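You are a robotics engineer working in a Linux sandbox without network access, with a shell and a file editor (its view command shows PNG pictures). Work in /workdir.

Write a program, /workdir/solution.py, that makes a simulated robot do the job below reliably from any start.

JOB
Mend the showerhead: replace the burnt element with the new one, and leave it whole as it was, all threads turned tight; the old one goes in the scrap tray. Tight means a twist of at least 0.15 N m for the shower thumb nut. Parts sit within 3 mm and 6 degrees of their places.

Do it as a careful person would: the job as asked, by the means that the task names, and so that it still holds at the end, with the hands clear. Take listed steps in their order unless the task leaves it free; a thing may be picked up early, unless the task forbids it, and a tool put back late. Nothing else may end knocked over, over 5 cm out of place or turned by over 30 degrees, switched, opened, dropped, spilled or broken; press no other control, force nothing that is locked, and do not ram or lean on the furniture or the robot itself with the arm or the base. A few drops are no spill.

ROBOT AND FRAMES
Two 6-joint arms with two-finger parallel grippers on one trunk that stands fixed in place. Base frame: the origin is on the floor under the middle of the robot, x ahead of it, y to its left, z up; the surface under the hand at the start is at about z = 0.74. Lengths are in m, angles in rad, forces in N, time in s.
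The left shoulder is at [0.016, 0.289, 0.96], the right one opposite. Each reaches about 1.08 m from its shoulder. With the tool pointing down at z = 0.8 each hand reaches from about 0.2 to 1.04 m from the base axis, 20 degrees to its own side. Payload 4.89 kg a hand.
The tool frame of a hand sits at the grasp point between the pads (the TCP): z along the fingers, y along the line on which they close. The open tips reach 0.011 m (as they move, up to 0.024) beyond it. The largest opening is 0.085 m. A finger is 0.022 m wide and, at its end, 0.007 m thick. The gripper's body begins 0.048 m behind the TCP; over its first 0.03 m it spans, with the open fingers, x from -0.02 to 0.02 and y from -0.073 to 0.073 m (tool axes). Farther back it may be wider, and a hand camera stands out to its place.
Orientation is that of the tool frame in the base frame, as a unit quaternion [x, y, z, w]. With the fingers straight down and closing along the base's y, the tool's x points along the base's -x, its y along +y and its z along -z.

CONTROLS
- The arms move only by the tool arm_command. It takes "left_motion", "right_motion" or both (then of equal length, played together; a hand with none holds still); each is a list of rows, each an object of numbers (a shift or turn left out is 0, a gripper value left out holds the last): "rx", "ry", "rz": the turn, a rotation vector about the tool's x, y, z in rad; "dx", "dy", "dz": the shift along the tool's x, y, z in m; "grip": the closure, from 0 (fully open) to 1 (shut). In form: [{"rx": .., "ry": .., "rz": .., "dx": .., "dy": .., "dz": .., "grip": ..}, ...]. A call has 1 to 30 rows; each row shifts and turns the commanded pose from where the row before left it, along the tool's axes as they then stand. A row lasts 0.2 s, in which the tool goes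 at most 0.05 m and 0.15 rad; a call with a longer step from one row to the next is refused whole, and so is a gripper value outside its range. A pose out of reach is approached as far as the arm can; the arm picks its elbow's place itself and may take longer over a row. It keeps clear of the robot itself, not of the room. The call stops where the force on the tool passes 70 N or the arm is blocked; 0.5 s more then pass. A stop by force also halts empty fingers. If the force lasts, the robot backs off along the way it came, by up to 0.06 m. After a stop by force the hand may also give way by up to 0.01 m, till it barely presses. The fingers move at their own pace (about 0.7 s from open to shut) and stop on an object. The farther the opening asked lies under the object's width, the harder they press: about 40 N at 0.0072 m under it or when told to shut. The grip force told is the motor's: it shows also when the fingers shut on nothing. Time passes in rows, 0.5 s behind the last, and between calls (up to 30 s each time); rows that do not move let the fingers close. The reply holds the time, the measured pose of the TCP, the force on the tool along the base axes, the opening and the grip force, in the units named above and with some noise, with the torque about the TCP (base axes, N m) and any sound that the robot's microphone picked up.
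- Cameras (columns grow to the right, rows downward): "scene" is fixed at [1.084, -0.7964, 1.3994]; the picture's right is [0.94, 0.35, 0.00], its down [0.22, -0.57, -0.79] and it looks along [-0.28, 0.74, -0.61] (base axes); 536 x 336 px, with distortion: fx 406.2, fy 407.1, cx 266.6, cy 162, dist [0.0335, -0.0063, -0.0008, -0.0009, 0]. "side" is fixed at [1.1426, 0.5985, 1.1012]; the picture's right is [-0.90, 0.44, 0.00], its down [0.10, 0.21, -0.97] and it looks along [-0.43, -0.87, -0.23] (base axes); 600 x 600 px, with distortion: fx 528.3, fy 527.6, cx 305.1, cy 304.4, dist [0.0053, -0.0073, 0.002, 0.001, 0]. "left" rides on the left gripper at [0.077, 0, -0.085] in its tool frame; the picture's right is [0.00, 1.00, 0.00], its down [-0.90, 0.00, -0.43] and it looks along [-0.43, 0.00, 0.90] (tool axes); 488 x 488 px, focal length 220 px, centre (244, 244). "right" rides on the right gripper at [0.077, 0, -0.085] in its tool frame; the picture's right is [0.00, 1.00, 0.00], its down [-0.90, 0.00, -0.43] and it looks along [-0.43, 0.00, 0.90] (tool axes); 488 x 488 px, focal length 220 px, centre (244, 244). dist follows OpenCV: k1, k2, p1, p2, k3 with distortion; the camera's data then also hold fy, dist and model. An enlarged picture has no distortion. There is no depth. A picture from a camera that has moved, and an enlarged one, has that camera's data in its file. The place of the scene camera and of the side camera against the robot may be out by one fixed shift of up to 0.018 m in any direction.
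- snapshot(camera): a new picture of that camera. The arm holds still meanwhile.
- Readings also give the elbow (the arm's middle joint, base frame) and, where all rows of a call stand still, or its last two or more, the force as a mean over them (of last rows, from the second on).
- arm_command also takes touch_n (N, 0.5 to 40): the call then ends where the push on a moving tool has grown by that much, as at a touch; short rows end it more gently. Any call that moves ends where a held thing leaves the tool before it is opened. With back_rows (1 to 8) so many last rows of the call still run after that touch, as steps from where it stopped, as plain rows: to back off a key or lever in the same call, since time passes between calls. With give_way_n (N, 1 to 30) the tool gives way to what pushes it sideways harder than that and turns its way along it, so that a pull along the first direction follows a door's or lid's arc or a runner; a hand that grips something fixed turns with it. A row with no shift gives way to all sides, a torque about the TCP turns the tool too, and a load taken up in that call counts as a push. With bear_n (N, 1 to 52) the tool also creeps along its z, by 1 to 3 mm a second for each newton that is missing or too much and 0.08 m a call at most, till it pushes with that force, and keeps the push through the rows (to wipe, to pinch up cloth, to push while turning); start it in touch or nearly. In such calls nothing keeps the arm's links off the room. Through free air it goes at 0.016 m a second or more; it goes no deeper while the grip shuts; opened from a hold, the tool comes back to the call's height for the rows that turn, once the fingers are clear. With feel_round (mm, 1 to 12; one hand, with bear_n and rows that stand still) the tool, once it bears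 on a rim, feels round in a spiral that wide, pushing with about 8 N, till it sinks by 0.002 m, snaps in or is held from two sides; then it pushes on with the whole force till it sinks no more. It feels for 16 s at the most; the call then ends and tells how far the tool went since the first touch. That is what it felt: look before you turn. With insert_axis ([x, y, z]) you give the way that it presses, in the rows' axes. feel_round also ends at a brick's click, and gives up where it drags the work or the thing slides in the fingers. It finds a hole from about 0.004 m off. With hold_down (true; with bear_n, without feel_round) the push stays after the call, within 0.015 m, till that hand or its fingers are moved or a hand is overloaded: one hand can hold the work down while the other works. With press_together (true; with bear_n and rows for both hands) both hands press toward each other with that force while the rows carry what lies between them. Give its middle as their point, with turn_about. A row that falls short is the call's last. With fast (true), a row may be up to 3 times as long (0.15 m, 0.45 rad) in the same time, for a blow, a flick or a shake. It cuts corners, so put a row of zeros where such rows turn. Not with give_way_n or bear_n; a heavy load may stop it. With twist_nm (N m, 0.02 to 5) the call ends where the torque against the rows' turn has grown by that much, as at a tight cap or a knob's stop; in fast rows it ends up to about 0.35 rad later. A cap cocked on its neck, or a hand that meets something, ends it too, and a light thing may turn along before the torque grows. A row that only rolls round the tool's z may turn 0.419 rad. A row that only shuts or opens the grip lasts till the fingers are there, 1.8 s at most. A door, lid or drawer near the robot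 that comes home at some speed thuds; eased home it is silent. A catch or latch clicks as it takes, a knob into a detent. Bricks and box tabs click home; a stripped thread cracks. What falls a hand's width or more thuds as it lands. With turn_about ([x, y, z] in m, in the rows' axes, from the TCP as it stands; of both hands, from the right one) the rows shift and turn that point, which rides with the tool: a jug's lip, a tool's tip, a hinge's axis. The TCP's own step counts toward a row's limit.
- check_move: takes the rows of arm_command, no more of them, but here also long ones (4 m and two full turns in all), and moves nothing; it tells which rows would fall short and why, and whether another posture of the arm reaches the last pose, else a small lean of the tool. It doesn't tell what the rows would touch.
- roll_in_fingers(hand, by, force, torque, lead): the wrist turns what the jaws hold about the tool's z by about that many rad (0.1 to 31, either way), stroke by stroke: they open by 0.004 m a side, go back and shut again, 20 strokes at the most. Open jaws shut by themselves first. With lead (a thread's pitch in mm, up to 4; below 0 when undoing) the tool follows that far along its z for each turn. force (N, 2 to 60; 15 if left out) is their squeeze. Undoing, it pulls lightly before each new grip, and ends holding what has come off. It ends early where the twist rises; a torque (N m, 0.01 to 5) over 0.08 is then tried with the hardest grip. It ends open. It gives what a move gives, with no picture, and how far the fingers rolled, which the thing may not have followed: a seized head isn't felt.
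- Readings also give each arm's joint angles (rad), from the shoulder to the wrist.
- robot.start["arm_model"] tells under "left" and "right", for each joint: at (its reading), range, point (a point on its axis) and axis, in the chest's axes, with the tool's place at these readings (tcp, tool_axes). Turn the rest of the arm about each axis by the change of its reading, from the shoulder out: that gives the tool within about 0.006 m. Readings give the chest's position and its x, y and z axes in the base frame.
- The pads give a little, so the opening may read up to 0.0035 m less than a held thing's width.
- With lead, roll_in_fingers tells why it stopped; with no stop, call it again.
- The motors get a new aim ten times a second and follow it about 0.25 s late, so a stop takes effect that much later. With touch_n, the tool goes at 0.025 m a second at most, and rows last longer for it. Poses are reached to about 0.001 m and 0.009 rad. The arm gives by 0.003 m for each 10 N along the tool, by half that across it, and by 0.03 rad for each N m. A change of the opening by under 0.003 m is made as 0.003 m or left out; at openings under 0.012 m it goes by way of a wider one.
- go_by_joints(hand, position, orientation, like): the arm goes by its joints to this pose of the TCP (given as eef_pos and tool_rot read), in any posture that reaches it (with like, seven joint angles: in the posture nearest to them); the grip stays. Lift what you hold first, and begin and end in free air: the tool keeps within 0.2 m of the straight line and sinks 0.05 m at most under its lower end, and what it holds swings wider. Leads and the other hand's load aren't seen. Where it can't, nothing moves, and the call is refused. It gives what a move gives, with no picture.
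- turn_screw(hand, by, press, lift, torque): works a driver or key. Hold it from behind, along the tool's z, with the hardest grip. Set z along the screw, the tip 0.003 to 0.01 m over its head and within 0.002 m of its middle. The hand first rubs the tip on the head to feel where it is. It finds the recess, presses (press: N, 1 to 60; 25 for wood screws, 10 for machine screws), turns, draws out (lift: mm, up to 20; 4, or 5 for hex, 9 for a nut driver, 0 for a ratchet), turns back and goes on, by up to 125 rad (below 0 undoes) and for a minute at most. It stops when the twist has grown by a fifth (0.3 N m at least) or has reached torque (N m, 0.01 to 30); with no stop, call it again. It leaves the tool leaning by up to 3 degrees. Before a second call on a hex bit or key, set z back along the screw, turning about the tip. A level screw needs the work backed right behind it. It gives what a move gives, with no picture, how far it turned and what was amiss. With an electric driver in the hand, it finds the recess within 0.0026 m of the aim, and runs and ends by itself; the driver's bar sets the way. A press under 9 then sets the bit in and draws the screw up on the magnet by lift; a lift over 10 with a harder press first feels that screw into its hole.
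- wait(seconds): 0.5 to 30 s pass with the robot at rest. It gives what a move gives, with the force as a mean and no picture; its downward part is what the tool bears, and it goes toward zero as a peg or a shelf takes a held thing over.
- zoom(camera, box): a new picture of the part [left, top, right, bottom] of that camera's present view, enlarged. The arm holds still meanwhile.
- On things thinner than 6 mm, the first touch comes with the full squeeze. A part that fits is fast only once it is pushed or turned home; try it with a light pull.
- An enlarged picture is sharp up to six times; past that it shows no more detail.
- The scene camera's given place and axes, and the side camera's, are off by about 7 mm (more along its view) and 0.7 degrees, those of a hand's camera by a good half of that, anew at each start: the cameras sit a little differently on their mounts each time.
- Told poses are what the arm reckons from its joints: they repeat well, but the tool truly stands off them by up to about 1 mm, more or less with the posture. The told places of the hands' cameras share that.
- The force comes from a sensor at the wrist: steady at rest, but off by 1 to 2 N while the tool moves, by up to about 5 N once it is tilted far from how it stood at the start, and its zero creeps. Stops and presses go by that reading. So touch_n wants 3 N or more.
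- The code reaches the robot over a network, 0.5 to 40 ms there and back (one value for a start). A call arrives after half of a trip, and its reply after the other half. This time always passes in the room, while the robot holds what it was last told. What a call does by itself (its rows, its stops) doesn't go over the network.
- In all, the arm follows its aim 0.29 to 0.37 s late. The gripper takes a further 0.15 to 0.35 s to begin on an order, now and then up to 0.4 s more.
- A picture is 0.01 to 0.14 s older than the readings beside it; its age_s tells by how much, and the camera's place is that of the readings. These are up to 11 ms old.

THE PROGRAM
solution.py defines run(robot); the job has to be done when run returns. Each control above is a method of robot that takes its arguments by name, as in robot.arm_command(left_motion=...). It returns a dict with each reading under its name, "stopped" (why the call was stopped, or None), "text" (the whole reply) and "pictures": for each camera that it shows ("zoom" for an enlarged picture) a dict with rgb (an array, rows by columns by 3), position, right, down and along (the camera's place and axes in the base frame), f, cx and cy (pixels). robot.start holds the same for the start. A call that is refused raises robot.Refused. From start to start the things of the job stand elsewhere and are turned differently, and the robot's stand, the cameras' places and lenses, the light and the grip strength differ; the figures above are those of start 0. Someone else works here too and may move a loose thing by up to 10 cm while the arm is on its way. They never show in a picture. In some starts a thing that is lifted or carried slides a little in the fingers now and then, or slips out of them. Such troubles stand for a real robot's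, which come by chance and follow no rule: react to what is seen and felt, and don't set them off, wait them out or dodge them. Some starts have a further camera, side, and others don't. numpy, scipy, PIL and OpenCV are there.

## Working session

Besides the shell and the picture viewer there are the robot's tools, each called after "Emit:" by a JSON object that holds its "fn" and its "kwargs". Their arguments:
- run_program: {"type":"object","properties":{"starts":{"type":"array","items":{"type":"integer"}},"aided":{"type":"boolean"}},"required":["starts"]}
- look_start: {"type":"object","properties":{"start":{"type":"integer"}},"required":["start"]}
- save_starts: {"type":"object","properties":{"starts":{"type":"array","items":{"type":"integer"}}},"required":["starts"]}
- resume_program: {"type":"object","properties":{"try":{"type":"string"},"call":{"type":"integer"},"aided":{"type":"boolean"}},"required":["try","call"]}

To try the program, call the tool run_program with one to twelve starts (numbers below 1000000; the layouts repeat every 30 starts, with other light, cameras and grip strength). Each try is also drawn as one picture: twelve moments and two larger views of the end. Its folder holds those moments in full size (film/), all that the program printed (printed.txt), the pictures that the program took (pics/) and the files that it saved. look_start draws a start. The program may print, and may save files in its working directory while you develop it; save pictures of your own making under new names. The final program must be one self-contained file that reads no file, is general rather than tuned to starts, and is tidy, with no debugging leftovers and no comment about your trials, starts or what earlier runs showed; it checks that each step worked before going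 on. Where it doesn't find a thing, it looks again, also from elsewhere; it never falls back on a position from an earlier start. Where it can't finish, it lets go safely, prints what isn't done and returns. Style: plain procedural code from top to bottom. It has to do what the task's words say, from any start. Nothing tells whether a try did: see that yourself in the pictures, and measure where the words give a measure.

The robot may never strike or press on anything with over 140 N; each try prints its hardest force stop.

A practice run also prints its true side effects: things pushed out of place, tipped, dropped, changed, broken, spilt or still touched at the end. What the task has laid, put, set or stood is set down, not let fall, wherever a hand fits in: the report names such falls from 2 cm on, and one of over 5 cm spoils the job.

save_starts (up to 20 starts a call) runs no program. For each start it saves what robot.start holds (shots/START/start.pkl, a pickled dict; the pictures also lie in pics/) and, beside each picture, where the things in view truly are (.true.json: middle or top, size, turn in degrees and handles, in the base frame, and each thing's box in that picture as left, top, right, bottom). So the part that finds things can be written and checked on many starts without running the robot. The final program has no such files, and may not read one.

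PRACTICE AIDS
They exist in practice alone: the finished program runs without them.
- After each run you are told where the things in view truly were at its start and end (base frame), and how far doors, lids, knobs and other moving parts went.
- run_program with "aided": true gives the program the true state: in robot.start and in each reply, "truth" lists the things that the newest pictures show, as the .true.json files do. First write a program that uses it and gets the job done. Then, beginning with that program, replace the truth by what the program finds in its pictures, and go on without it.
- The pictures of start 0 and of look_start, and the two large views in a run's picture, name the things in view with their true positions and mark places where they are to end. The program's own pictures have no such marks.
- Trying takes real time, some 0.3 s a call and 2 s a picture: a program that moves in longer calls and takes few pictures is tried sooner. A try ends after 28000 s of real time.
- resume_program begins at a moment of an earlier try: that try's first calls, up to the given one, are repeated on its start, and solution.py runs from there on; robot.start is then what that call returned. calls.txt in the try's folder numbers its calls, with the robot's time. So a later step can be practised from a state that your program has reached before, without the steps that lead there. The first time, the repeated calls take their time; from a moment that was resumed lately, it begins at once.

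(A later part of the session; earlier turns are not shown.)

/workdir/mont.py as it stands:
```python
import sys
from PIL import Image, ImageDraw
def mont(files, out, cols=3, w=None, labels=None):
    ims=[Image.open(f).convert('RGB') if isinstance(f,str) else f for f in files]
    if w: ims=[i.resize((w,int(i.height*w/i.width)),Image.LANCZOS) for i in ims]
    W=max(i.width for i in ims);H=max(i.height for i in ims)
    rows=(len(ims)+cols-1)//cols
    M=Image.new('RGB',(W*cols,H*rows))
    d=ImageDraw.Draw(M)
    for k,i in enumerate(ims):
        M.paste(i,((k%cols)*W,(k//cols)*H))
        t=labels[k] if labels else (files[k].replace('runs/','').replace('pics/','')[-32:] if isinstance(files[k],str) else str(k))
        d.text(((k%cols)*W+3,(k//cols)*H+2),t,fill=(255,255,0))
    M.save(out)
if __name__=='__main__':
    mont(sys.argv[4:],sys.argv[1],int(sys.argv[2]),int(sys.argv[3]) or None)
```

Emit:
{"fn": "run_program", "kwargs": {"starts": [0,3,7,10,12,14], "aided": true}}

```text
start 0: the program ran to its end; ended at 21 s after 18 calls; force stops 0; side effects: shower element is still touched; picture: runs/011_start0/film.png
truly, at the start (base frame, m): showerhead body middle [0.86, -0.098, 0.802], turned 105.0 degrees; new element middle [0.822, -0.428, 0.764], turned 159.0 degrees; spray rose middle [0.869, -0.133, 0.814], turned 105.0 degrees; red sealing washer middle [0.869, -0.133, 0.848], turned 105.0 degrees; shower thumb nut middle [0.869, -0.133, 0.859], turned 105.0 degrees; shower scrap top [0.735, 0.09, 0.752], turned 90.0 degrees; showerhead leaflet middle [0.548, -0.112, 0.873], turned 90.0 degrees; scrap tray middle [0.735, 0.09, 0.759], turned 90.0 degrees; repair board middle [0.82, -0.2, 0.744], turned 90.0 degrees
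truly, at the end (base frame, m): showerhead body middle [0.86, -0.098, 0.802], turned 105.0 degrees; new element middle [0.822, -0.428, 0.877], turned 159.0 degrees; spray rose middle [0.869, -0.133, 0.814], turned 105.0 degrees; red sealing washer middle [0.869, -0.133, 0.848], turned 105.0 degrees; shower thumb nut middle [0.869, -0.133, 0.859], turned 105.0 degrees; shower scrap top [0.735, 0.09, 0.752], turned 90.0 degrees; repair board middle [0.82, -0.2, 0.744], turned 90.0 degrees; showerhead leaflet middle [0.548, -0.112, 0.873], turned 90.0 degrees; scrap tray middle [0.735, 0.09, 0.759], turned 90.0 degrees
[19.5] grip 1.00   r 0.8225 -0.428 0.7879 yaw -0.0 F 0.2 -0.3 0.3 Mz -0.01 gap 0.0217 ff 39.8
[20.7] move   r 0.8222 -0.4282 0.8998 yaw -0.0 F 0.1 -0.1 -0.6 Mz -0.01 gap 0.0217 ff 40.2

start 3: the program ran to its end; ended at 20 s after 18 calls; force stops 0; side effects: shower element is still touched; picture: runs/011_start3/film.png
truly, at the start (base frame, m): showerhead body middle [0.863, -0.161, 0.802], turned 95.0 degrees; new element middle [0.754, -0.134, 0.764], turned -29.0 degrees; spray rose middle [0.866, -0.197, 0.814], turned 95.0 degrees; red sealing washer middle [0.866, -0.197, 0.848], turned 95.0 degrees; shower thumb nut middle [0.866, -0.197, 0.859], turned 95.0 degrees; shower scrap top [0.693, 0.203, 0.752], turned 90.0 degrees; showerhead leaflet middle [0.501, -0.085, 0.873], turned 89.0 degrees; scrap tray middle [0.693, 0.203, 0.759], turned 90.0 degrees; repair board middle [0.776, -0.087, 0.744], turned 90.0 degrees
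truly, at the end (base frame, m): showerhead body middle [0.863, -0.161, 0.802], turned 95.0 degrees; new element middle [0.754, -0.134, 0.876], turned -29.0 degrees; spray rose middle [0.866, -0.197, 0.814], turned 95.0 degrees; red sealing washer middle [0.866, -0.197, 0.848], turned 95.0 degrees; shower thumb nut middle [0.866, -0.197, 0.859], turned 95.0 degrees; shower scrap top [0.693, 0.203, 0.752], turned 90.0 degrees; repair board middle [0.776, -0.087, 0.744], turned 90.0 degrees; showerhead leaflet middle [0.501, -0.085, 0.873], turned 89.0 degrees; scrap tray middle [0.693, 0.203, 0.759], turned 90.0 degrees
[19.0] grip 1.00   r 0.754 -0.1345 0.7883 yaw 0.0 F -0.3 -0.4 0.2 Mz 0.01 gap 0.0222 ff 40.7
[20.3] move   r 0.7539 -0.1344 0.9 yaw -0.0 F -0.2 -0.4 -0.4 Mz -0.01 gap 0.0222 ff 40.5

start 7: the program ran to its end; ended at 19 s after 18 calls; force stops 0; side effects: shower element is still touched; picture: runs/011_start7/film.png
truly, at the start (base frame, m): showerhead body middle [0.803, -0.143, 0.802], turned 107.0 degrees; new element middle [0.864, -0.402, 0.764], turned -154.0 degrees; spray rose middle [0.814, -0.178, 0.814], turned 107.0 degrees; red sealing washer middle [0.814, -0.178, 0.848], turned 107.0 degrees; shower thumb nut middle [0.814, -0.178, 0.859], turned 107.0 degrees; shower scrap top [0.739, 0.099, 0.752], turned 91.0 degrees; showerhead leaflet middle [0.553, -0.2, 0.873], turned 90.0 degrees; repair board middle [0.828, -0.19, 0.744], turned 91.0 degrees; scrap tray middle [0.739, 0.099, 0.759], turned 91.0 degrees
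truly, at the end (base frame, m): showerhead body middle [0.803, -0.143, 0.802], turned 107.0 degrees; new element middle [0.864, -0.402, 0.876], turned -155.0 degrees; spray rose middle [0.814, -0.178, 0.814], turned 107.0 degrees; red sealing washer middle [0.814, -0.178, 0.848], turned 107.0 degrees; shower thumb nut middle [0.814, -0.178, 0.859], turned 107.0 degrees; shower scrap top [0.739, 0.099, 0.752], turned 91.0 degrees; repair board middle [0.828, -0.19, 0.744], turned 91.0 degrees; showerhead leaflet middle [0.553, -0.2, 0.873], turned 90.0 degrees; scrap tray middle [0.739, 0.099, 0.759], turned 91.0 degrees
[18.1] grip 1.00   r 0.8634 -0.4025 0.788 yaw 0.0 F 0.5 0.6 -0.3 Mz 0.01 gap 0.0216 ff 39.9
[19.4] move   r 0.8638 -0.4026 0.8996 yaw 0.0 F 0.0 -0.2 -1.7 Mz -0.01 gap 0.0216 ff 39.9

start 10: the program ran to its end; ended at 25 s after 18 calls; force stops 0; side effects: shower element is still touched; picture: runs/011_start10/film.png
truly, at the start (base frame, m): showerhead body middle [0.855, -0.443, 0.802], turned 84.0 degrees; new element middle [0.73, -0.453, 0.764], turned 116.0 degrees; spray rose middle [0.851, -0.48, 0.814], turned 84.0 degrees; red sealing washer middle [0.851, -0.48, 0.848], turned 84.0 degrees; shower thumb nut middle [0.851, -0.48, 0.859], turned 84.0 degrees; shower scrap top [0.735, 0.04, 0.752], turned 90.0 degrees; showerhead leaflet middle [0.553, -0.25, 0.873], turned 90.0 degrees; scrap tray middle [0.735, 0.04, 0.759], turned 90.0 degrees; repair board middle [0.82, -0.25, 0.744], turned 90.0 degrees
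truly, at the end (base frame, m): showerhead body middle [0.855, -0.443, 0.802], turned 84.0 degrees; new element middle [0.731, -0.453, 0.877], turned 113.0 degrees; spray rose middle [0.851, -0.48, 0.814], turned 84.0 degrees; red sealing washer middle [0.851, -0.48, 0.848], turned 84.0 degrees; shower thumb nut middle [0.851, -0.48, 0.859], turned 84.0 degrees; shower scrap top [0.735, 0.04, 0.752], turned 90.0 degrees; repair board middle [0.82, -0.25, 0.744], turned 90.0 degrees; showerhead leaflet middle [0.553, -0.25, 0.873], turned 90.0 degrees; scrap tray middle [0.735, 0.04, 0.759], turned 90.0 degrees
[23.3] grip 1.00   r 0.7294 -0.4532 0.7879 yaw 0.1 F 0.1 0.4 0.5 Mz 0.01 gap 0.0211 ff 27.7
[24.6] move   r 0.7295 -0.453 0.9003 yaw 0.1 F 0.1 -0.1 -0.2 Mz 0.01 gap 0.0211 ff 27.8

start 12: the program ran to its end; ended at 20 s after 18 calls; force stops 0; side effects: shower element is still touched; picture: runs/011_start12/film.png
truly, at the start (base frame, m): showerhead body middle [0.884, -0.11, 0.802], turned 125.0 degrees; new element middle [0.83, -0.35, 0.764], turned -57.0 degrees; spray rose middle [0.906, -0.141, 0.814], turned 125.0 degrees; red sealing washer middle [0.906, -0.141, 0.848], turned 125.0 degrees; shower thumb nut middle [0.906, -0.141, 0.859], turned 125.0 degrees; shower scrap top [0.74, 0.11, 0.752], turned 90.0 degrees; showerhead leaflet middle [0.55, -0.219, 0.873], turned 91.0 degrees; scrap tray middle [0.74, 0.11, 0.759], turned 90.0 degrees
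truly, at the end (base frame, m): showerhead body middle [0.884, -0.11, 0.802], turned 125.0 degrees; new element middle [0.83, -0.35, 0.877], turned -57.0 degrees; spray rose middle [0.906, -0.141, 0.814], turned 125.0 degrees; red sealing washer middle [0.906, -0.141, 0.848], turned 125.0 degrees; shower thumb nut middle [0.906, -0.141, 0.859], turned 125.0 degrees; shower scrap top [0.74, 0.11, 0.752], turned 90.0 degrees; repair board middle [0.825, -0.18, 0.744], turned 90.0 degrees; showerhead leaflet middle [0.55, -0.219, 0.873], turned 91.0 degrees; scrap tray middle [0.74, 0.11, 0.759], turned 90.0 degrees
[18.7] grip 1.00   r 0.8296 -0.3504 0.788 yaw 0.1 F -0.2 -0.3 0.6 Mz 0.0 gap 0.0224 ff 44.0
[20.0] move   r 0.8293 -0.3499 0.9002 yaw 0.1 F -0.2 -0.7 0.1 Mz -0.01 gap 0.0224 ff 45.2

start 14: the program ran to its end; ended at 20 s after 18 calls; force stops 0; side effects: shower element is still touched; picture: runs/011_start14/film.png
truly, at the start (base frame, m): showerhead body middle [0.851, -0.133, 0.802], turned 41.0 degrees; new element middle [0.708, -0.232, 0.764], turned -59.0 degrees; spray rose middle [0.823, -0.157, 0.814], turned 41.0 degrees; red sealing washer middle [0.823, -0.157, 0.848], turned 41.0 degrees; shower thumb nut middle [0.823, -0.157, 0.859], turned 41.0 degrees; shower scrap top [0.696, 0.126, 0.752], turned 91.0 degrees; showerhead leaflet middle [0.503, -0.15, 0.873], turned 90.0 degrees; scrap tray middle [0.696, 0.126, 0.759], turned 91.0 degrees
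truly, at the end (base frame, m): showerhead body middle [0.851, -0.133, 0.802], turned 41.0 degrees; new element middle [0.708, -0.231, 0.876], turned -59.0 degrees; spray rose middle [0.823, -0.157, 0.814], turned 41.0 degrees; red sealing washer middle [0.823, -0.157, 0.848], turned 41.0 degrees; shower thumb nut middle [0.823, -0.157, 0.859], turned 41.0 degrees; shower scrap top [0.696, 0.126, 0.752], turned 91.0 degrees; repair board middle [0.787, -0.162, 0.744], turned 91.0 degrees; showerhead leaflet middle [0.503, -0.15, 0.873], turned 90.0 degrees; scrap tray middle [0.696, 0.126, 0.759], turned 91.0 degrees
[18.8] grip 1.00   r 0.7076 -0.2316 0.7887 yaw 0.2 F 0.2 0.1 0.4 Mz 0.0 gap 0.0223 ff 26.1
[20.0] move   r 0.7072 -0.2317 0.8999 yaw 0.2 F 0.0 0.2 -0.4 Mz -0.02 gap 0.0223 ff 26.3
```

```bash
cd /workdir; ls -d runs/011*; ls runs/011_start3
```

```text
runs/011_start0
runs/011_start10
runs/011_start12
runs/011_start14
runs/011_start3
runs/011_start7
calls.txt
film
film.png
log.pkl
pics
printed.txt
solution.py
```

```bash
cd /workdir; python3 - <<'EOF'
import pickle
from PIL import Image
from mont import mont
ims=[];lab=[]
for s in (3,7,10,14):
    L=pickle.load(open(f'runs/011_start{s}/log.pkl','rb'))
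    for k in (0,1,3,6,7):
        ims.append(Image.fromarray(L[k]['pic']['rgb'])); lab.append(f"{s} {L[k]['tag']}")
mont(ims,'m.png',5,390,lab)
EOF
```

```text
(no output)
```

View /workdir/m.png

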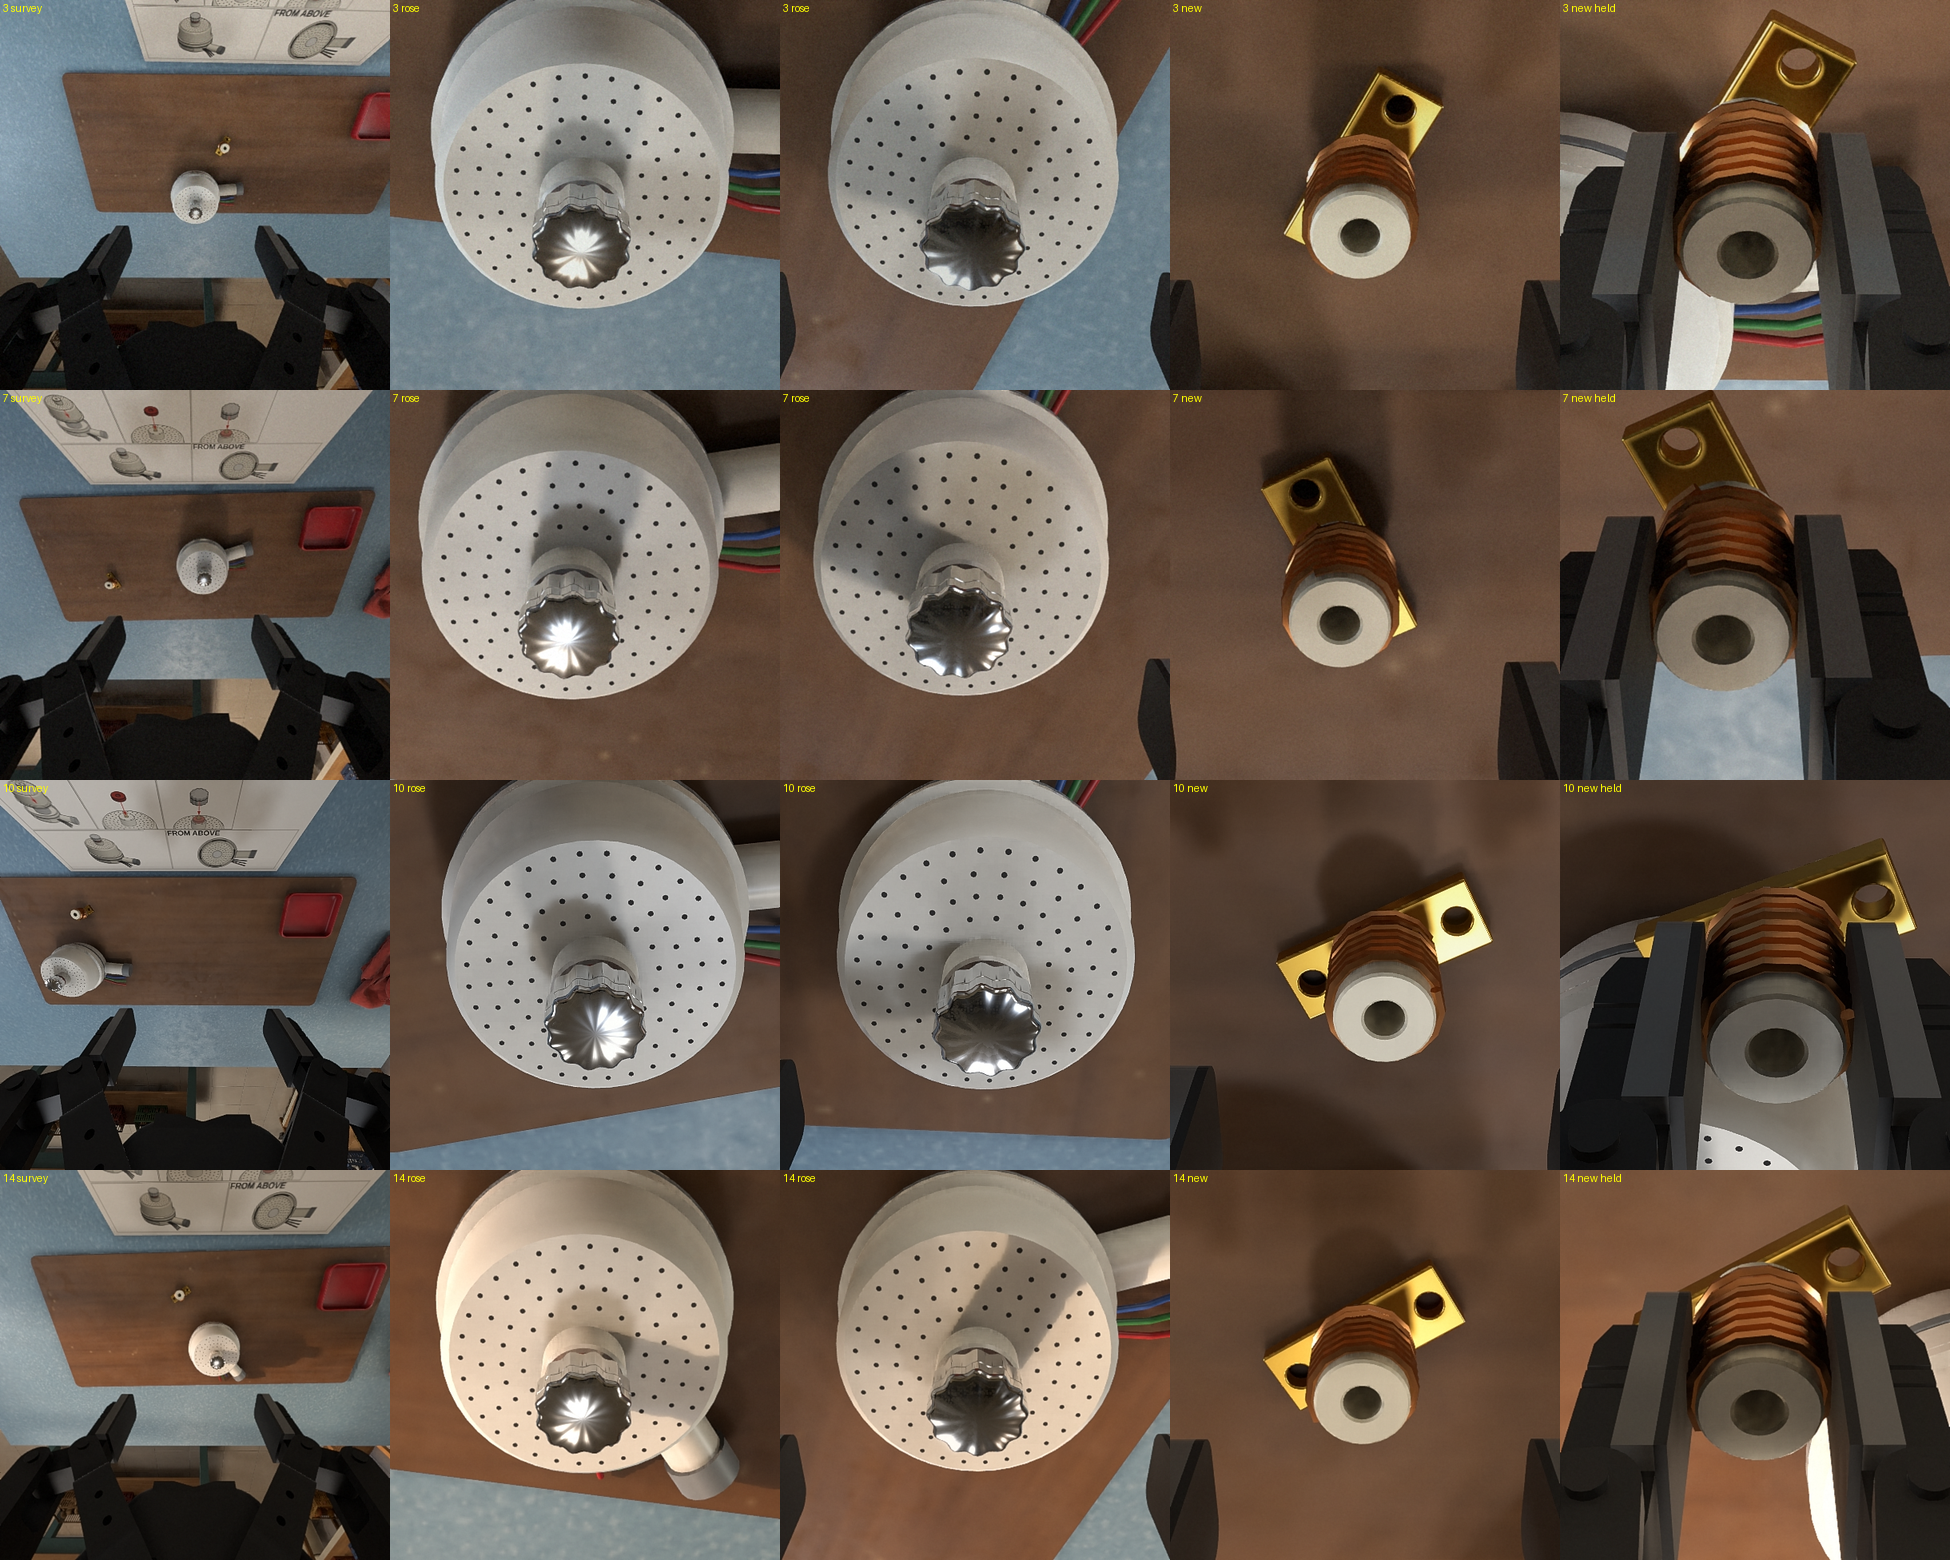

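```bash
cd /workdir; cat > dev/dots0.py <<'EOF'
import pickle, numpy as np, cv2
from scipy.optimize import least_squares
from scipy.spatial.transform import Rotation as Rot
np.set_printoptions(precision=4,suppress=True,linewidth=150)
def cam(pic, d=np.zeros(6)):
    A=np.stack([pic['right'],pic['down'],pic['along']],1)
    return pic['position']+A@d[:3], A@Rot.from_rotvec(d[3:]).as_matrix()
def back(pic, uv, z, d=np.zeros(6)):
    C,A=cam(pic,d); r=np.c_[(uv[:,0]-pic['cx'])/pic['f'],(uv[:,1]-pic['cy'])/pic['f'],np.ones(len(uv))]@A.T
    return C+r*((z-C[2])/r[:,2])[:,None]
def proj(pic,P,d=np.zeros(6)):
    C,A=cam(pic,d); q=(P-C)@A
    return q[:,:2]/q[:,2:]*pic['f']+[pic['cx'],pic['cy']]
def dots(pic):
    g=cv2.GaussianBlur(pic['rgb'].astype(np.float32).mean(2),(0,0),0.7)
    bg=cv2.morphologyEx(g,cv2.MORPH_CLOSE,cv2.getStructuringElement(cv2.MORPH_ELLIPSE,(15,15)))
    dark=1-g/(bg+1)
    n,lab,st,cen=cv2.connectedComponentsWithStats((dark>0.3).astype(np.uint8))
    out=[]
    for i in range(1,n):
        x,y,w,h,a=st[i]
        if 8<=a<=120 and max(w,h)<1.7*min(w,h) and a>0.6*w*h and x>2 and y>2:
            p=np.clip(dark[y-2:y+h+2,x-2:x+w+2]-0.1,0,None); yy,xx=np.mgrid[:p.shape[0],:p.shape[1]]
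            out.append([x-2+(p*xx).sum()/p.sum(),y-2+(p*yy).sum()/p.sum()])
    return np.array(out)
if __name__=='__main__':
    L=pickle.load(open('runs/011_start7/log.pkl','rb'))
    pic=L[2]['pic']; uv=dots(pic); P=back(pic,uv,0.833)[:,:2]
    c0=np.array(L[2]['truth']['spray rose']['centre'][:2])
    best=max(((np.sum(np.exp(-((r[:,None]-r[None])/0.0003)**2)),tuple(c)) for c in c0+np.mgrid[-.008:.008:.0003,-.008:.008:.0003].reshape(2,-1).T for r in [np.linalg.norm(P-c,axis=1)]))
    c=np.array(best[1]); print(c,c0)
    r=np.linalg.norm(P-c,axis=1); a=np.degrees(np.arctan2(*(P-c).T[::-1]))-107
    o=np.argsort(r); groups=np.split(o,np.where(np.diff(r[o])>0.0012)[0]+1)
    for g in groups:
        if len(g)>3: print(len(g), r[g].mean(), r[g].std(), np.round(np.sort(a[g]%360),1))
EOF
python3 dev/dots0.py
```

```text
[ 0.8141 -0.1848] [ 0.814 -0.178]
11 0.021173463135837314 0.00011715986046546904 [  1.5  23.8  46.   68.1  90.4 112.7 135.2 157.8 180.5 202.4 339. ]
18 0.02816088504661851 0.00012088654429721569 [  1.3  16.3  31.2  46.   60.8  75.6  90.4 105.3 120.3 135.3 150.4 165.5 180.6 195.7 210.8 316.2 331.3 346.3]
21 0.03516729957661378 0.00011532909961214398 [  1.3  16.2  31.1  46.   60.8  75.6  90.4 105.4 120.4 135.4 150.5 165.6 180.7 195.7 210.8 225.8 285.9 300.9 316.1 331.1 346.2]
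32 0.04220124761635352 0.00010409595762939585 [  1.2  12.4  23.6  34.8  46.   57.1  68.2  79.4  90.5 101.7 112.9 124.2 135.5 146.8 158.1 169.4 180.7 192.  203.3 214.6 225.8 237.1 248.3 259.5
 270.8 282.1 293.4 304.7 316.  327.3 338.6 349.9]
```

```bash
cd /workdir; cat > dev/dots1.py <<'EOF'
from dots0 import *
PAT=np.array([[r*np.cos(2*np.pi*k/n),r*np.sin(2*np.pi*k/n),0] for r,n in ((.021,16),(.028,24),(.035,24),(.042,32)) for k in range(n)])
def match(pic,uv,c0,z,d=np.zeros(6)):
    P=back(pic,uv,z,d)[:,:2]
    G=c0+np.mgrid[-.012:.012:.0005,-.012:.012:.0005].reshape(2,-1).T
    best=None
    for s in np.arange(0.95,1.051,0.01):
        r=np.linalg.norm(P[None]-G[:,None],axis=2)*s
        e=np.abs(r[...,None]-[.021,.028,.035,.042]).min(2)
        sc=np.exp(-(e/0.0005)**2).sum(1); k=sc.argmax()
        if best is None or sc[k]>best[0]: best=(sc[k],G[k],s)
    Q=(P-best[1])*best[2]
    res=[]
    for a in np.radians(np.arange(0,45,0.5)):
        M=PAT[:,:2]@np.array([[np.cos(a),np.sin(a)],[-np.sin(a),np.cos(a)]])
        D=np.linalg.norm(Q[:,None]-M[None],axis=2)
        res.append((np.exp(-(D.min(1)/0.001)**2).sum(),a))
    return best[1],best[2],max(res)[1],Q
Z=0.833
CAL={}
for s in (0,3,7,10,12,14):
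    L=pickle.load(open(f'runs/011_start{s}/log.pkl','rb'))
    t=L[2]['truth']['spray rose']; c0=np.array(t['centre'][:2]); y0=np.radians(t['yaw'])
    obs=[]
    for l in L[1:5]:
        pic=l['pic']; uv=dots(pic); c,sc,a,Q=match(pic,uv,c0,Z)
        a=y0+(a-y0+np.pi/8)%(np.pi/4)-np.pi/8
        M=PAT[:,:2]@np.array([[np.cos(a),np.sin(a)],[-np.sin(a),np.cos(a)]])
        D=np.linalg.norm(Q[:,None]-M[None],axis=2); ok=D.min(1)<0.0015
        obs.append((pic,uv[ok],PAT[D.argmin(1)[ok]]))
    for use in ([0,1,2,3],[0,1,3],[1,3]):
        def f(x,use=use):
            R=Rot.from_euler('z',x[8]).as_matrix()
            return np.concatenate([(proj(p,M@R.T+[x[6],x[7],Z],x[:6])-uv).ravel() for p,uv,M in [obs[k] for k in use]]+[x[:3]/0.004*0.3,x[3:6]/0.007*0.3])
        r=least_squares(f,np.r_[np.zeros(6),c0,y0],x_scale=1e-3)
        x=r.x
        if len(use)==4: CAL[s]=x
        A=np.stack([L[2]['pic'][k] for k in('right','down','along')],1)
        print(s,use,'rms %.2f'%np.sqrt(np.mean(r.fun**2)),'dt mm',np.round(x[:3]*1e3,2),'dz',np.round((A@x[:3])[2]*1e3,1),'dr mrad',np.round(x[3:6]*1e3,1),'c err',np.round((x[6:8]-c0)*1e3,2),'yaw',np.round(np.degrees(x[8]-y0),2), [np.round(np.sqrt(np.mean(f(x,[k])[:-6]**2)),2).item() for k in range(4)])
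pickle.dump(CAL,open('dev/cal011.pkl','wb'))
EOF
PYTHONPATH=dev python3 dev/dots1.py
```

```text
Traceback (most recent call last):
  File "/workdir/dev/dots1.py", line 1, in <module>
    from dots0 import *
  File "/workdir/dev/dots0.py", line 1, in <module>
    import pickle, numpy as np, cv2
ModuleNotFoundError: No module named 'cv2'
```

```bash
cd /workdir; echo $PYTHONPATH; python3 dev/dots1.py
```

```text
0 [0, 1, 2, 3] rms 0.15 dt mm [-0.31  1.6  -7.97] dz 7.9 dr mrad [10.9 -0.5 -3.6] c err [-0.14 -0.87] yaw -0.21 [0.11, 0.14, 0.12, 0.2]
0 [0, 1, 3] rms 0.15 dt mm [-0.35  1.67 -7.98] dz 7.9 dr mrad [11.3 -0.3 -2.8] c err [-0.15 -0.86] yaw -0.25 [0.11, 0.11, 0.16, 0.21]
0 [1, 3] rms 0.12 dt mm [ 0.03  0.65 -7.8 ] dz 7.3 dr mrad [ 5.6 -2.3 -0.3] c err [-0.13 -0.86] yaw -0.42 [1.06, 0.11, 0.09, 0.11]
3 [0, 1, 2, 3] rms 0.31 dt mm [ 1.    1.4  -1.35] dz 1.8 dr mrad [4.8 1.7 2.3] c err [ 1.45 -0.99] yaw 0.08 [0.08, 0.33, 0.42, 0.31]
3 [0, 1, 3] rms 0.14 dt mm [ 1.19  1.75 -1.45] dz 2.1 dr mrad [6.6 0.9 2.1] c err [ 1.37 -1.  ] yaw 0.09 [0.09, 0.13, 0.8, 0.18]
3 [1, 3] rms 0.11 dt mm [ 1.1   0.96 -1.32] dz 1.6 dr mrad [2.1 1.4 0.8] c err [ 1.39 -1.  ] yaw 0.17 [0.82, 0.11, 0.75, 0.12]
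7 [0, 1, 2, 3] rms 0.47 dt mm [4.58 2.7  0.96] dz 0.3 dr mrad [9.6 2.9 1.4] c err [ 0.28 -1.64] yaw 0.76 [0.16, 0.43, 0.7, 0.44]
7 [0, 1, 3] rms 0.11 dt mm [4.03 3.08 0.8 ] dz 0.6 dr mrad [11.1  5.9  5.4] c err [ 0.26 -1.53] yaw 0.58 [0.07, 0.13, 1.25, 0.11]
7 [1, 3] rms 0.12 dt mm [3.83 2.88 0.83] dz 0.5 dr mrad [10.1  7.   1.7] c err [ 0.26 -1.54] yaw 0.79 [0.4, 0.13, 1.23, 0.11]
10 [0, 1, 2, 3] rms 0.28 dt mm [-2.52 -0.83  2.91] dz -3.0 dr mrad [-5.3 -5.9 -2.5] c err [-0.31 -0.37] yaw -0.28 [0.17, 0.3, 0.34, 0.27]
10 [0, 1, 3] rms 0.18 dt mm [-2.4  -0.53  2.83] dz -2.8 dr mrad [-3.8 -6.4 -3.9] c err [-0.36 -0.35] yaw -0.21 [0.19, 0.15, 0.63, 0.21]
10 [1, 3] rms 0.18 dt mm [-2.31 -0.58  2.92] dz -2.9 dr mrad [-4.1 -6.9 -1.1] c err [-0.37 -0.34] yaw -0.37 [0.3, 0.18, 0.64, 0.18]
12 [0, 1, 2, 3] rms 0.22 dt mm [-1.11  0.83 -7.82] dz 7.4 dr mrad [ 1.1 -4.2  1. ] c err [ 0.69 -0.45] yaw -0.04 [0.14, 0.22, 0.29, 0.2]
12 [0, 1, 3] rms 0.13 dt mm [-1.28  1.06 -7.89] dz 7.6 dr mrad [ 2.1 -3.3  2.1] c err [ 0.67 -0.41] yaw -0.08 [0.13, 0.15, 0.51, 0.08]
12 [1, 3] rms 0.12 dt mm [-1.6   1.06 -7.8 ] dz 7.5 dr mrad [ 2.1 -1.6 -0.7] c err [ 0.67 -0.41] yaw 0.11 [0.42, 0.12, 0.52, 0.11]
14 [0, 1, 2, 3] rms 0.27 dt mm [ 1.1   0.93 -6.12] dz 5.9 dr mrad [-2.  -6.6  8.8] c err [ 1.18 -0.24] yaw -0.21 [0.1, 0.22, 0.34, 0.36]
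14 [0, 1, 3] rms 0.20 dt mm [ 1.27  0.74 -6.14] dz 5.9 dr mrad [-2.8 -7.5  8.3] c err [ 1.2  -0.29] yaw -0.19 [0.08, 0.15, 0.57, 0.29]
14 [1, 3] rms 0.23 dt mm [ 0.51  0.3  -6.04] dz 5.6 dr mrad [-5.2 -3.3 -1.1] c err [ 1.22 -0.27] yaw 0.39 [1.14, 0.14, 0.58, 0.28]
```

```bash
cd /workdir; cat > dev/meas.py <<'EOF'
from dots0 import *
import json
from PIL import Image
from scipy.ndimage import map_coordinates
CAL=pickle.load(open('dev/cal011.pkl','rb'))
def load(f):
    p=json.load(open(f+'.json')); p={k:(np.array(v) if isinstance(v,list) else v) for k,v in p.items()}
    p['rgb']=np.array(Image.open(f+'.png').convert('RGB')); return p
def circ(x,y,z,r,a): return np.c_[x+r*np.cos(a),y+r*np.sin(a),np.full(len(a),z)]
def fitc(pic,d,v,free,arc=(0,360),w=8,sign=0):
    img=cv2.GaussianBlur(pic['rgb'].astype(np.float32),(0,0),0.8); a=np.radians(np.linspace(*arc,90)); v=np.array(v,float)
    for w in (w,w/2,2,2):
        uv=proj(pic,circ(*v,a),d); t=proj(pic,circ(*v,a+0.01),d)-uv; n=np.c_[t[:,1],-t[:,0]]; n/=np.linalg.norm(n,axis=1)[:,None]
        s=np.arange(-w-.5,w+.6,0.25); pts=uv[:,None]+n[:,None]*s[None,:,None]
        c=np.stack([map_coordinates(img[...,k],[pts[...,1],pts[...,0]],order=3,mode='nearest') for k in range(3)],-1)
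        g=np.linalg.norm(c[:,4:]-c[:,:-4],axis=2); k=g.argmax(1); e=uv+n*s[2:-2][k][:,None]
        def f(x):
            u=v.copy(); u[free]=x; return ((proj(pic,circ(*u,a),d)-e)*n).sum(1)
        r=least_squares(f,v[free],loss='cauchy',f_scale=0.4,x_scale=1e-3); v[free]=r.x
    return v,np.mean(np.abs(r.fun)<0.7)
def draw(pic,d,vs,scale=2):
    im=cv2.resize(pic['rgb'],None,fx=scale,fy=scale,interpolation=cv2.INTER_CUBIC)
    for v in vs:
        for u in proj(pic,circ(*v,np.linspace(0,6.283,60)),d): cv2.circle(im,tuple(int(q) for q in (u+0.5)*scale),1,(0,255,0),-1)
    return Image.fromarray(im)
def rect(pic,d,c,z,half,res=0.0001):
    g=np.arange(-half,half,res); X,Y=np.meshgrid(g,g,indexing='ij')
    uv=proj(pic,np.c_[X.ravel()+c[0],Y.ravel()+c[1],np.full(X.size,z)],d).reshape(*X.shape,2).astype(np.float32)
    return cv2.remap(pic['rgb'],uv[...,0],uv[...,1],cv2.INTER_CUBIC)
EOF
cat > dev/m1.py <<'EOF'
from meas import *
import sys; sys.path.insert(0,'.')
from mont import mont
d=CAL[0][:6]
PAT=np.array([[r*np.cos(2*np.pi*k/n),r*np.sin(2*np.pi*k/n),0] for r,n in ((.021,16),(.028,24),(.035,24),(.042,32)) for k in range(n)])
def rose(pic):
    uv=dots(pic); x=np.array([0.8662,-0.1345,np.radians(112)])
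    M=lambda x:PAT@Rot.from_euler('z',x[2]).as_matrix().T+[x[0],x[1],0.833]
    for t in (15,6,3):
        D=np.linalg.norm(proj(pic,M(x),d)[None]-uv[:,None],axis=2); ok=D.min(1)<t; j=D.argmin(1)[ok]
        r=least_squares(lambda x:(proj(pic,M(x)[j],d)-uv[ok]).ravel(),x,loss='cauchy'); x=r.x
    print('rose',x,ok.sum(),r.fun.std()); return x
ims=[]
pic=load('runs/006_start0/pics/053_zoom'); x=rose(pic); vs=[]
for nm,z,r,arc in [('hubtop',0.849,0.0135,(130,230)),('hubtop',0.849,0.0135,(60,300)),('hubfoot',0.833,0.014,(110,250)),('rodtip',0.859,0.0021,(0,360))]:
    v,q=fitc(pic,d,[x[0],x[1],z,r],[2,3],arc,w=12 if r>0.01 else 6); print(nm,v,q); vs.append(v)
ims.append(draw(pic,d,vs))
pic=load('runs/006_start0/pics/044_zoom'); x=rose(pic); vs=[]
for nm,z,r,arc,fr in [('washer',0.854,0.0115,(0,360),[0,1,2]),('washer',0.854,0.0115,(-100,100),[0,1,2]),('hubfoot',0.833,0.014,(110,250),[2,3]),('face',0.833,0.046,(130,230),[2,3]),('rodtip',0.859,0.0021,(0,360),[2,3])]:
    v,q=fitc(pic,d,[x[0],x[1],z,r],fr,arc,w=10); print(nm,v,q); vs.append(v)
ims.append(draw(pic,d,vs))
mont(ims,'m.png',2,900)
EOF
python3 dev/m1.py
```

```text
rose [ 0.8664 -0.1342  1.9568] 51 0.28610012742038243
hubtop [ 0.8664 -0.1342  0.8467  0.0129] 0.8222222222222222
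hubtop [ 0.8664 -0.1342  0.8469  0.013 ] 0.7666666666666667
hubfoot [ 0.8664 -0.1342  0.833   0.0141] 0.8666666666666667
rodtip [ 0.8664 -0.1342  0.8576  0.0022] 0.6222222222222222
rose [ 0.8664 -0.1342  1.9568] 84 0.15206244388998955
washer [ 0.867  -0.1339  0.8508  0.0115] 0.8111111111111111
washer [ 0.8671 -0.1339  0.8507  0.0115] 1.0
hubfoot [ 0.8664 -0.1342  0.8329  0.014 ] 0.9333333333333333
face [ 0.8664 -0.1342  0.8329  0.046 ] 1.0
rodtip [ 0.8664 -0.1342  0.8574  0.002 ] 0.9111111111111111
```

View /workdir/m.png

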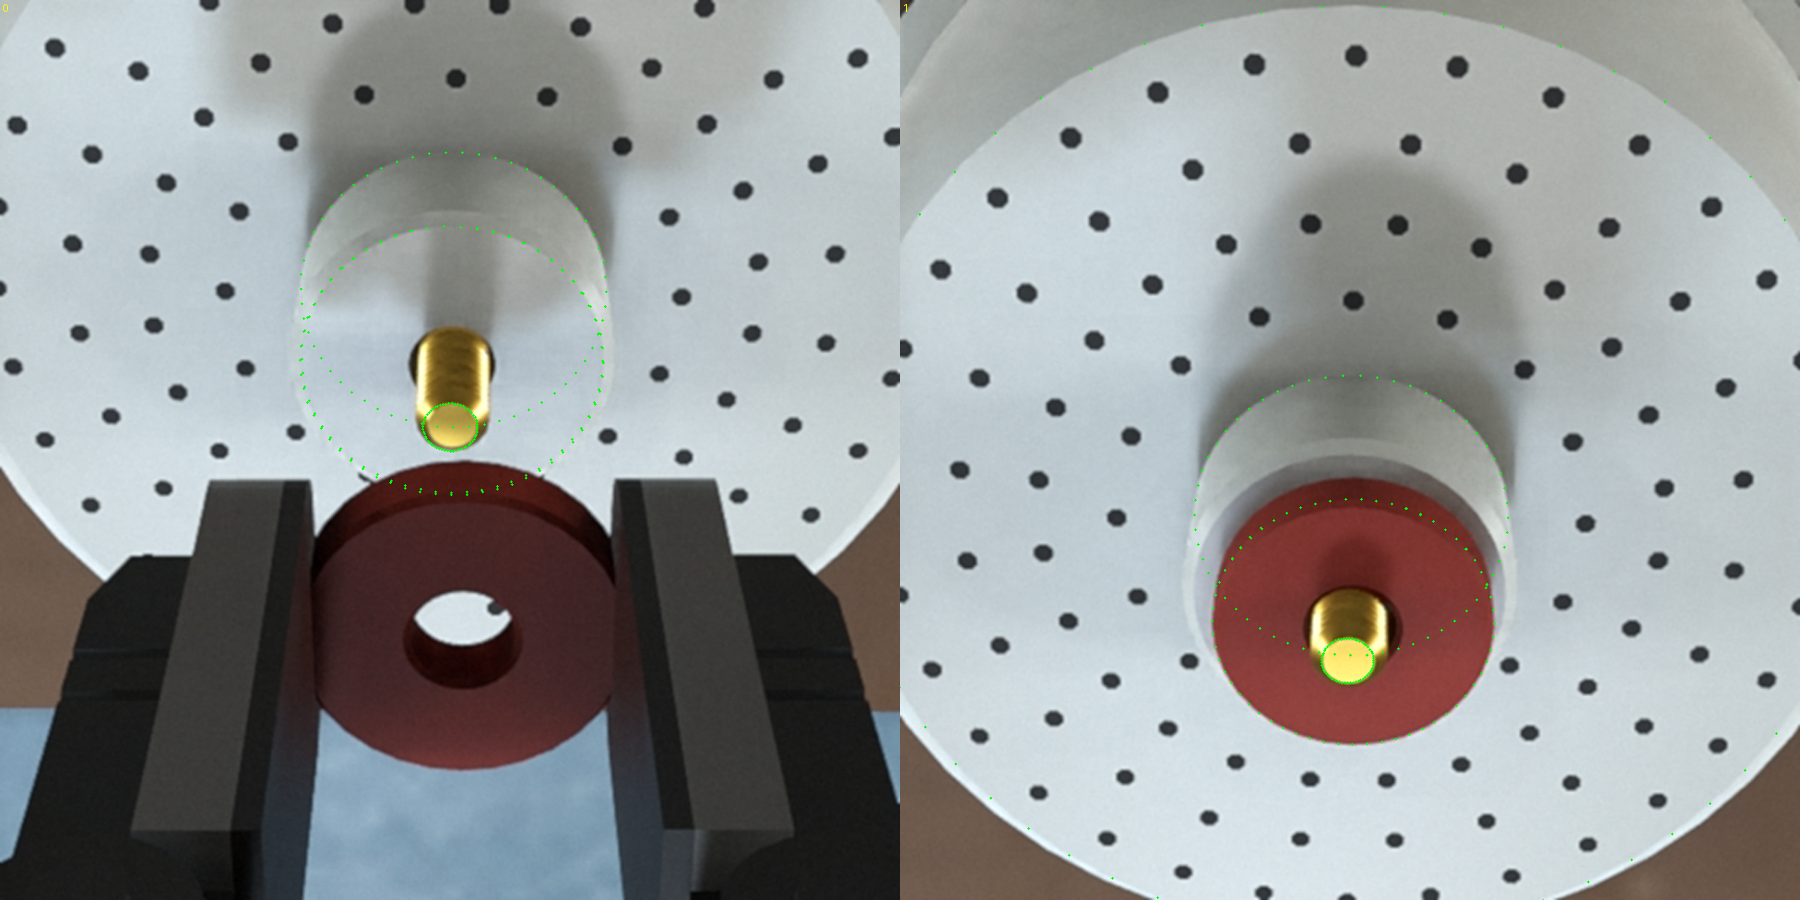

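```bash
cd /workdir; cat > dev/m2.py <<'EOF'
from meas import *
from mont import mont
d=CAL[0][:6]
ims=[]
def job(f,items,dd=d):
    pic=load(f) if isinstance(f,str) else f; vs=[]; c=None
    for nm,xy,z,r,arc,fr,w in items:
        if xy is None: xy=c
        v,q=fitc(pic,dd,[xy[0],xy[1],z,r],fr,arc,w=w); print(nm,v,round(q,2)); vs.append(v)
        if c is None: c=v[:2]
    ims.append(draw(pic,dd,vs)); print(); return c
A=(0,360); NEAR=(120,240); FAR=(-70,70)
c0=(0.8665,-0.134)
job('runs/008_start0/pics/133_zoom',[('rodtip',c0,0.857,0.002,A,[0,1],5),('rim in',None,0.788,0.053,A,[2,3],6),('rim out far',None,0.787,0.0575,(-90,90),[2,3],6),('rim out near',None,0.787,0.057,NEAR,[2,3],4),('rodfoot',None,0.778,0.003,NEAR,[2],4),
  ('pin',(0.8665-0.006,-0.134+0.0148),0.79,0.0014,A,[0,1,3],6),('pin',(0.8665+0.006,-0.134-0.0148),0.79,0.0014,A,[0,1,3],6)])
job('runs/006_start0/pics/078_zoom',[('spreader',c0,0.826,0.024,(-100,100),[0,1,3],6),('sp top near',None,0.826,0.024,NEAR,[2],3),('hole',None,0.826,0.004,(60,300),[3],3),('chamber top',None,0.818,0.0275,(70,290),[2,3],5),('chamber foot',None,0.778,0.0285,NEAR,[3],5),('rim in',c0,0.788,0.053,(60,300),[0,1,3],6)])
L=pickle.load(open('runs/011_start10/log.pkl','rb'))
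job(L[6]['pic'],[('el top',(0.7297,-0.4533),0.781,0.009,A,[0,1,3],8),('hole',None,0.781,0.0038,A,[3],4),('ph',(0.7297-0.007,-0.4533+0.0144),0.753,0.0032,A,[0,1,3],6),('ph',(0.7297+0.007,-0.4533-0.0144),0.753,0.0032,A,[0,1,3],6)],CAL[10][:6])
ims.append(Image.fromarray(rect(L[6]['pic'],CAL[10][:6],(0.7297,-0.4533),0.753,0.03)))
x=CAL[10]
ims.append(Image.fromarray(rect(L[2]['pic'],x[:6],x[6:8],0.865,0.03)))
ims.append(Image.fromarray(rect(L[4]['pic'],x[:6],x[6:8],0.865,0.03)))
mont(ims,'m.png',3,600)
EOF
python3 dev/m2.py
```

```text
rodtip [ 0.8666 -0.1341  0.857   0.002 ] 0.92
rim in [ 0.8666 -0.1341  0.7877  0.0541] 0.48
rim out far [ 0.8666 -0.1341  0.7872  0.0584] 0.9
rim out near [ 0.8666 -0.1341  0.7911  0.0581] 0.37
rodfoot [ 0.8666 -0.1341  0.778   0.003 ] 0.86
pin [ 0.8596 -0.1185  0.79    0.0015] 0.83
pin [ 0.8724 -0.1499  0.79    0.0015] 0.86

spreader [ 0.8668 -0.1342  0.826   0.0241] 0.9
sp top near [ 0.8668 -0.1342  0.8279  0.024 ] 0.64
hole [ 0.8668 -0.1342  0.826   0.0041] 0.82
chamber top [ 0.8668 -0.1342  0.8187  0.0283] 0.76
chamber foot [ 0.8668 -0.1342  0.778   0.0286] 0.92
rim in [ 0.8669 -0.1342  0.788   0.0546] 0.61

el top [ 0.7306 -0.4528  0.781   0.0091] 0.67
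hole [ 0.7306 -0.4528  0.781   0.0042] 0.61
ph [ 0.7228 -0.4374  0.753   0.0035] 0.98
ph [ 0.7379 -0.468   0.753   0.0034] 0.81
```

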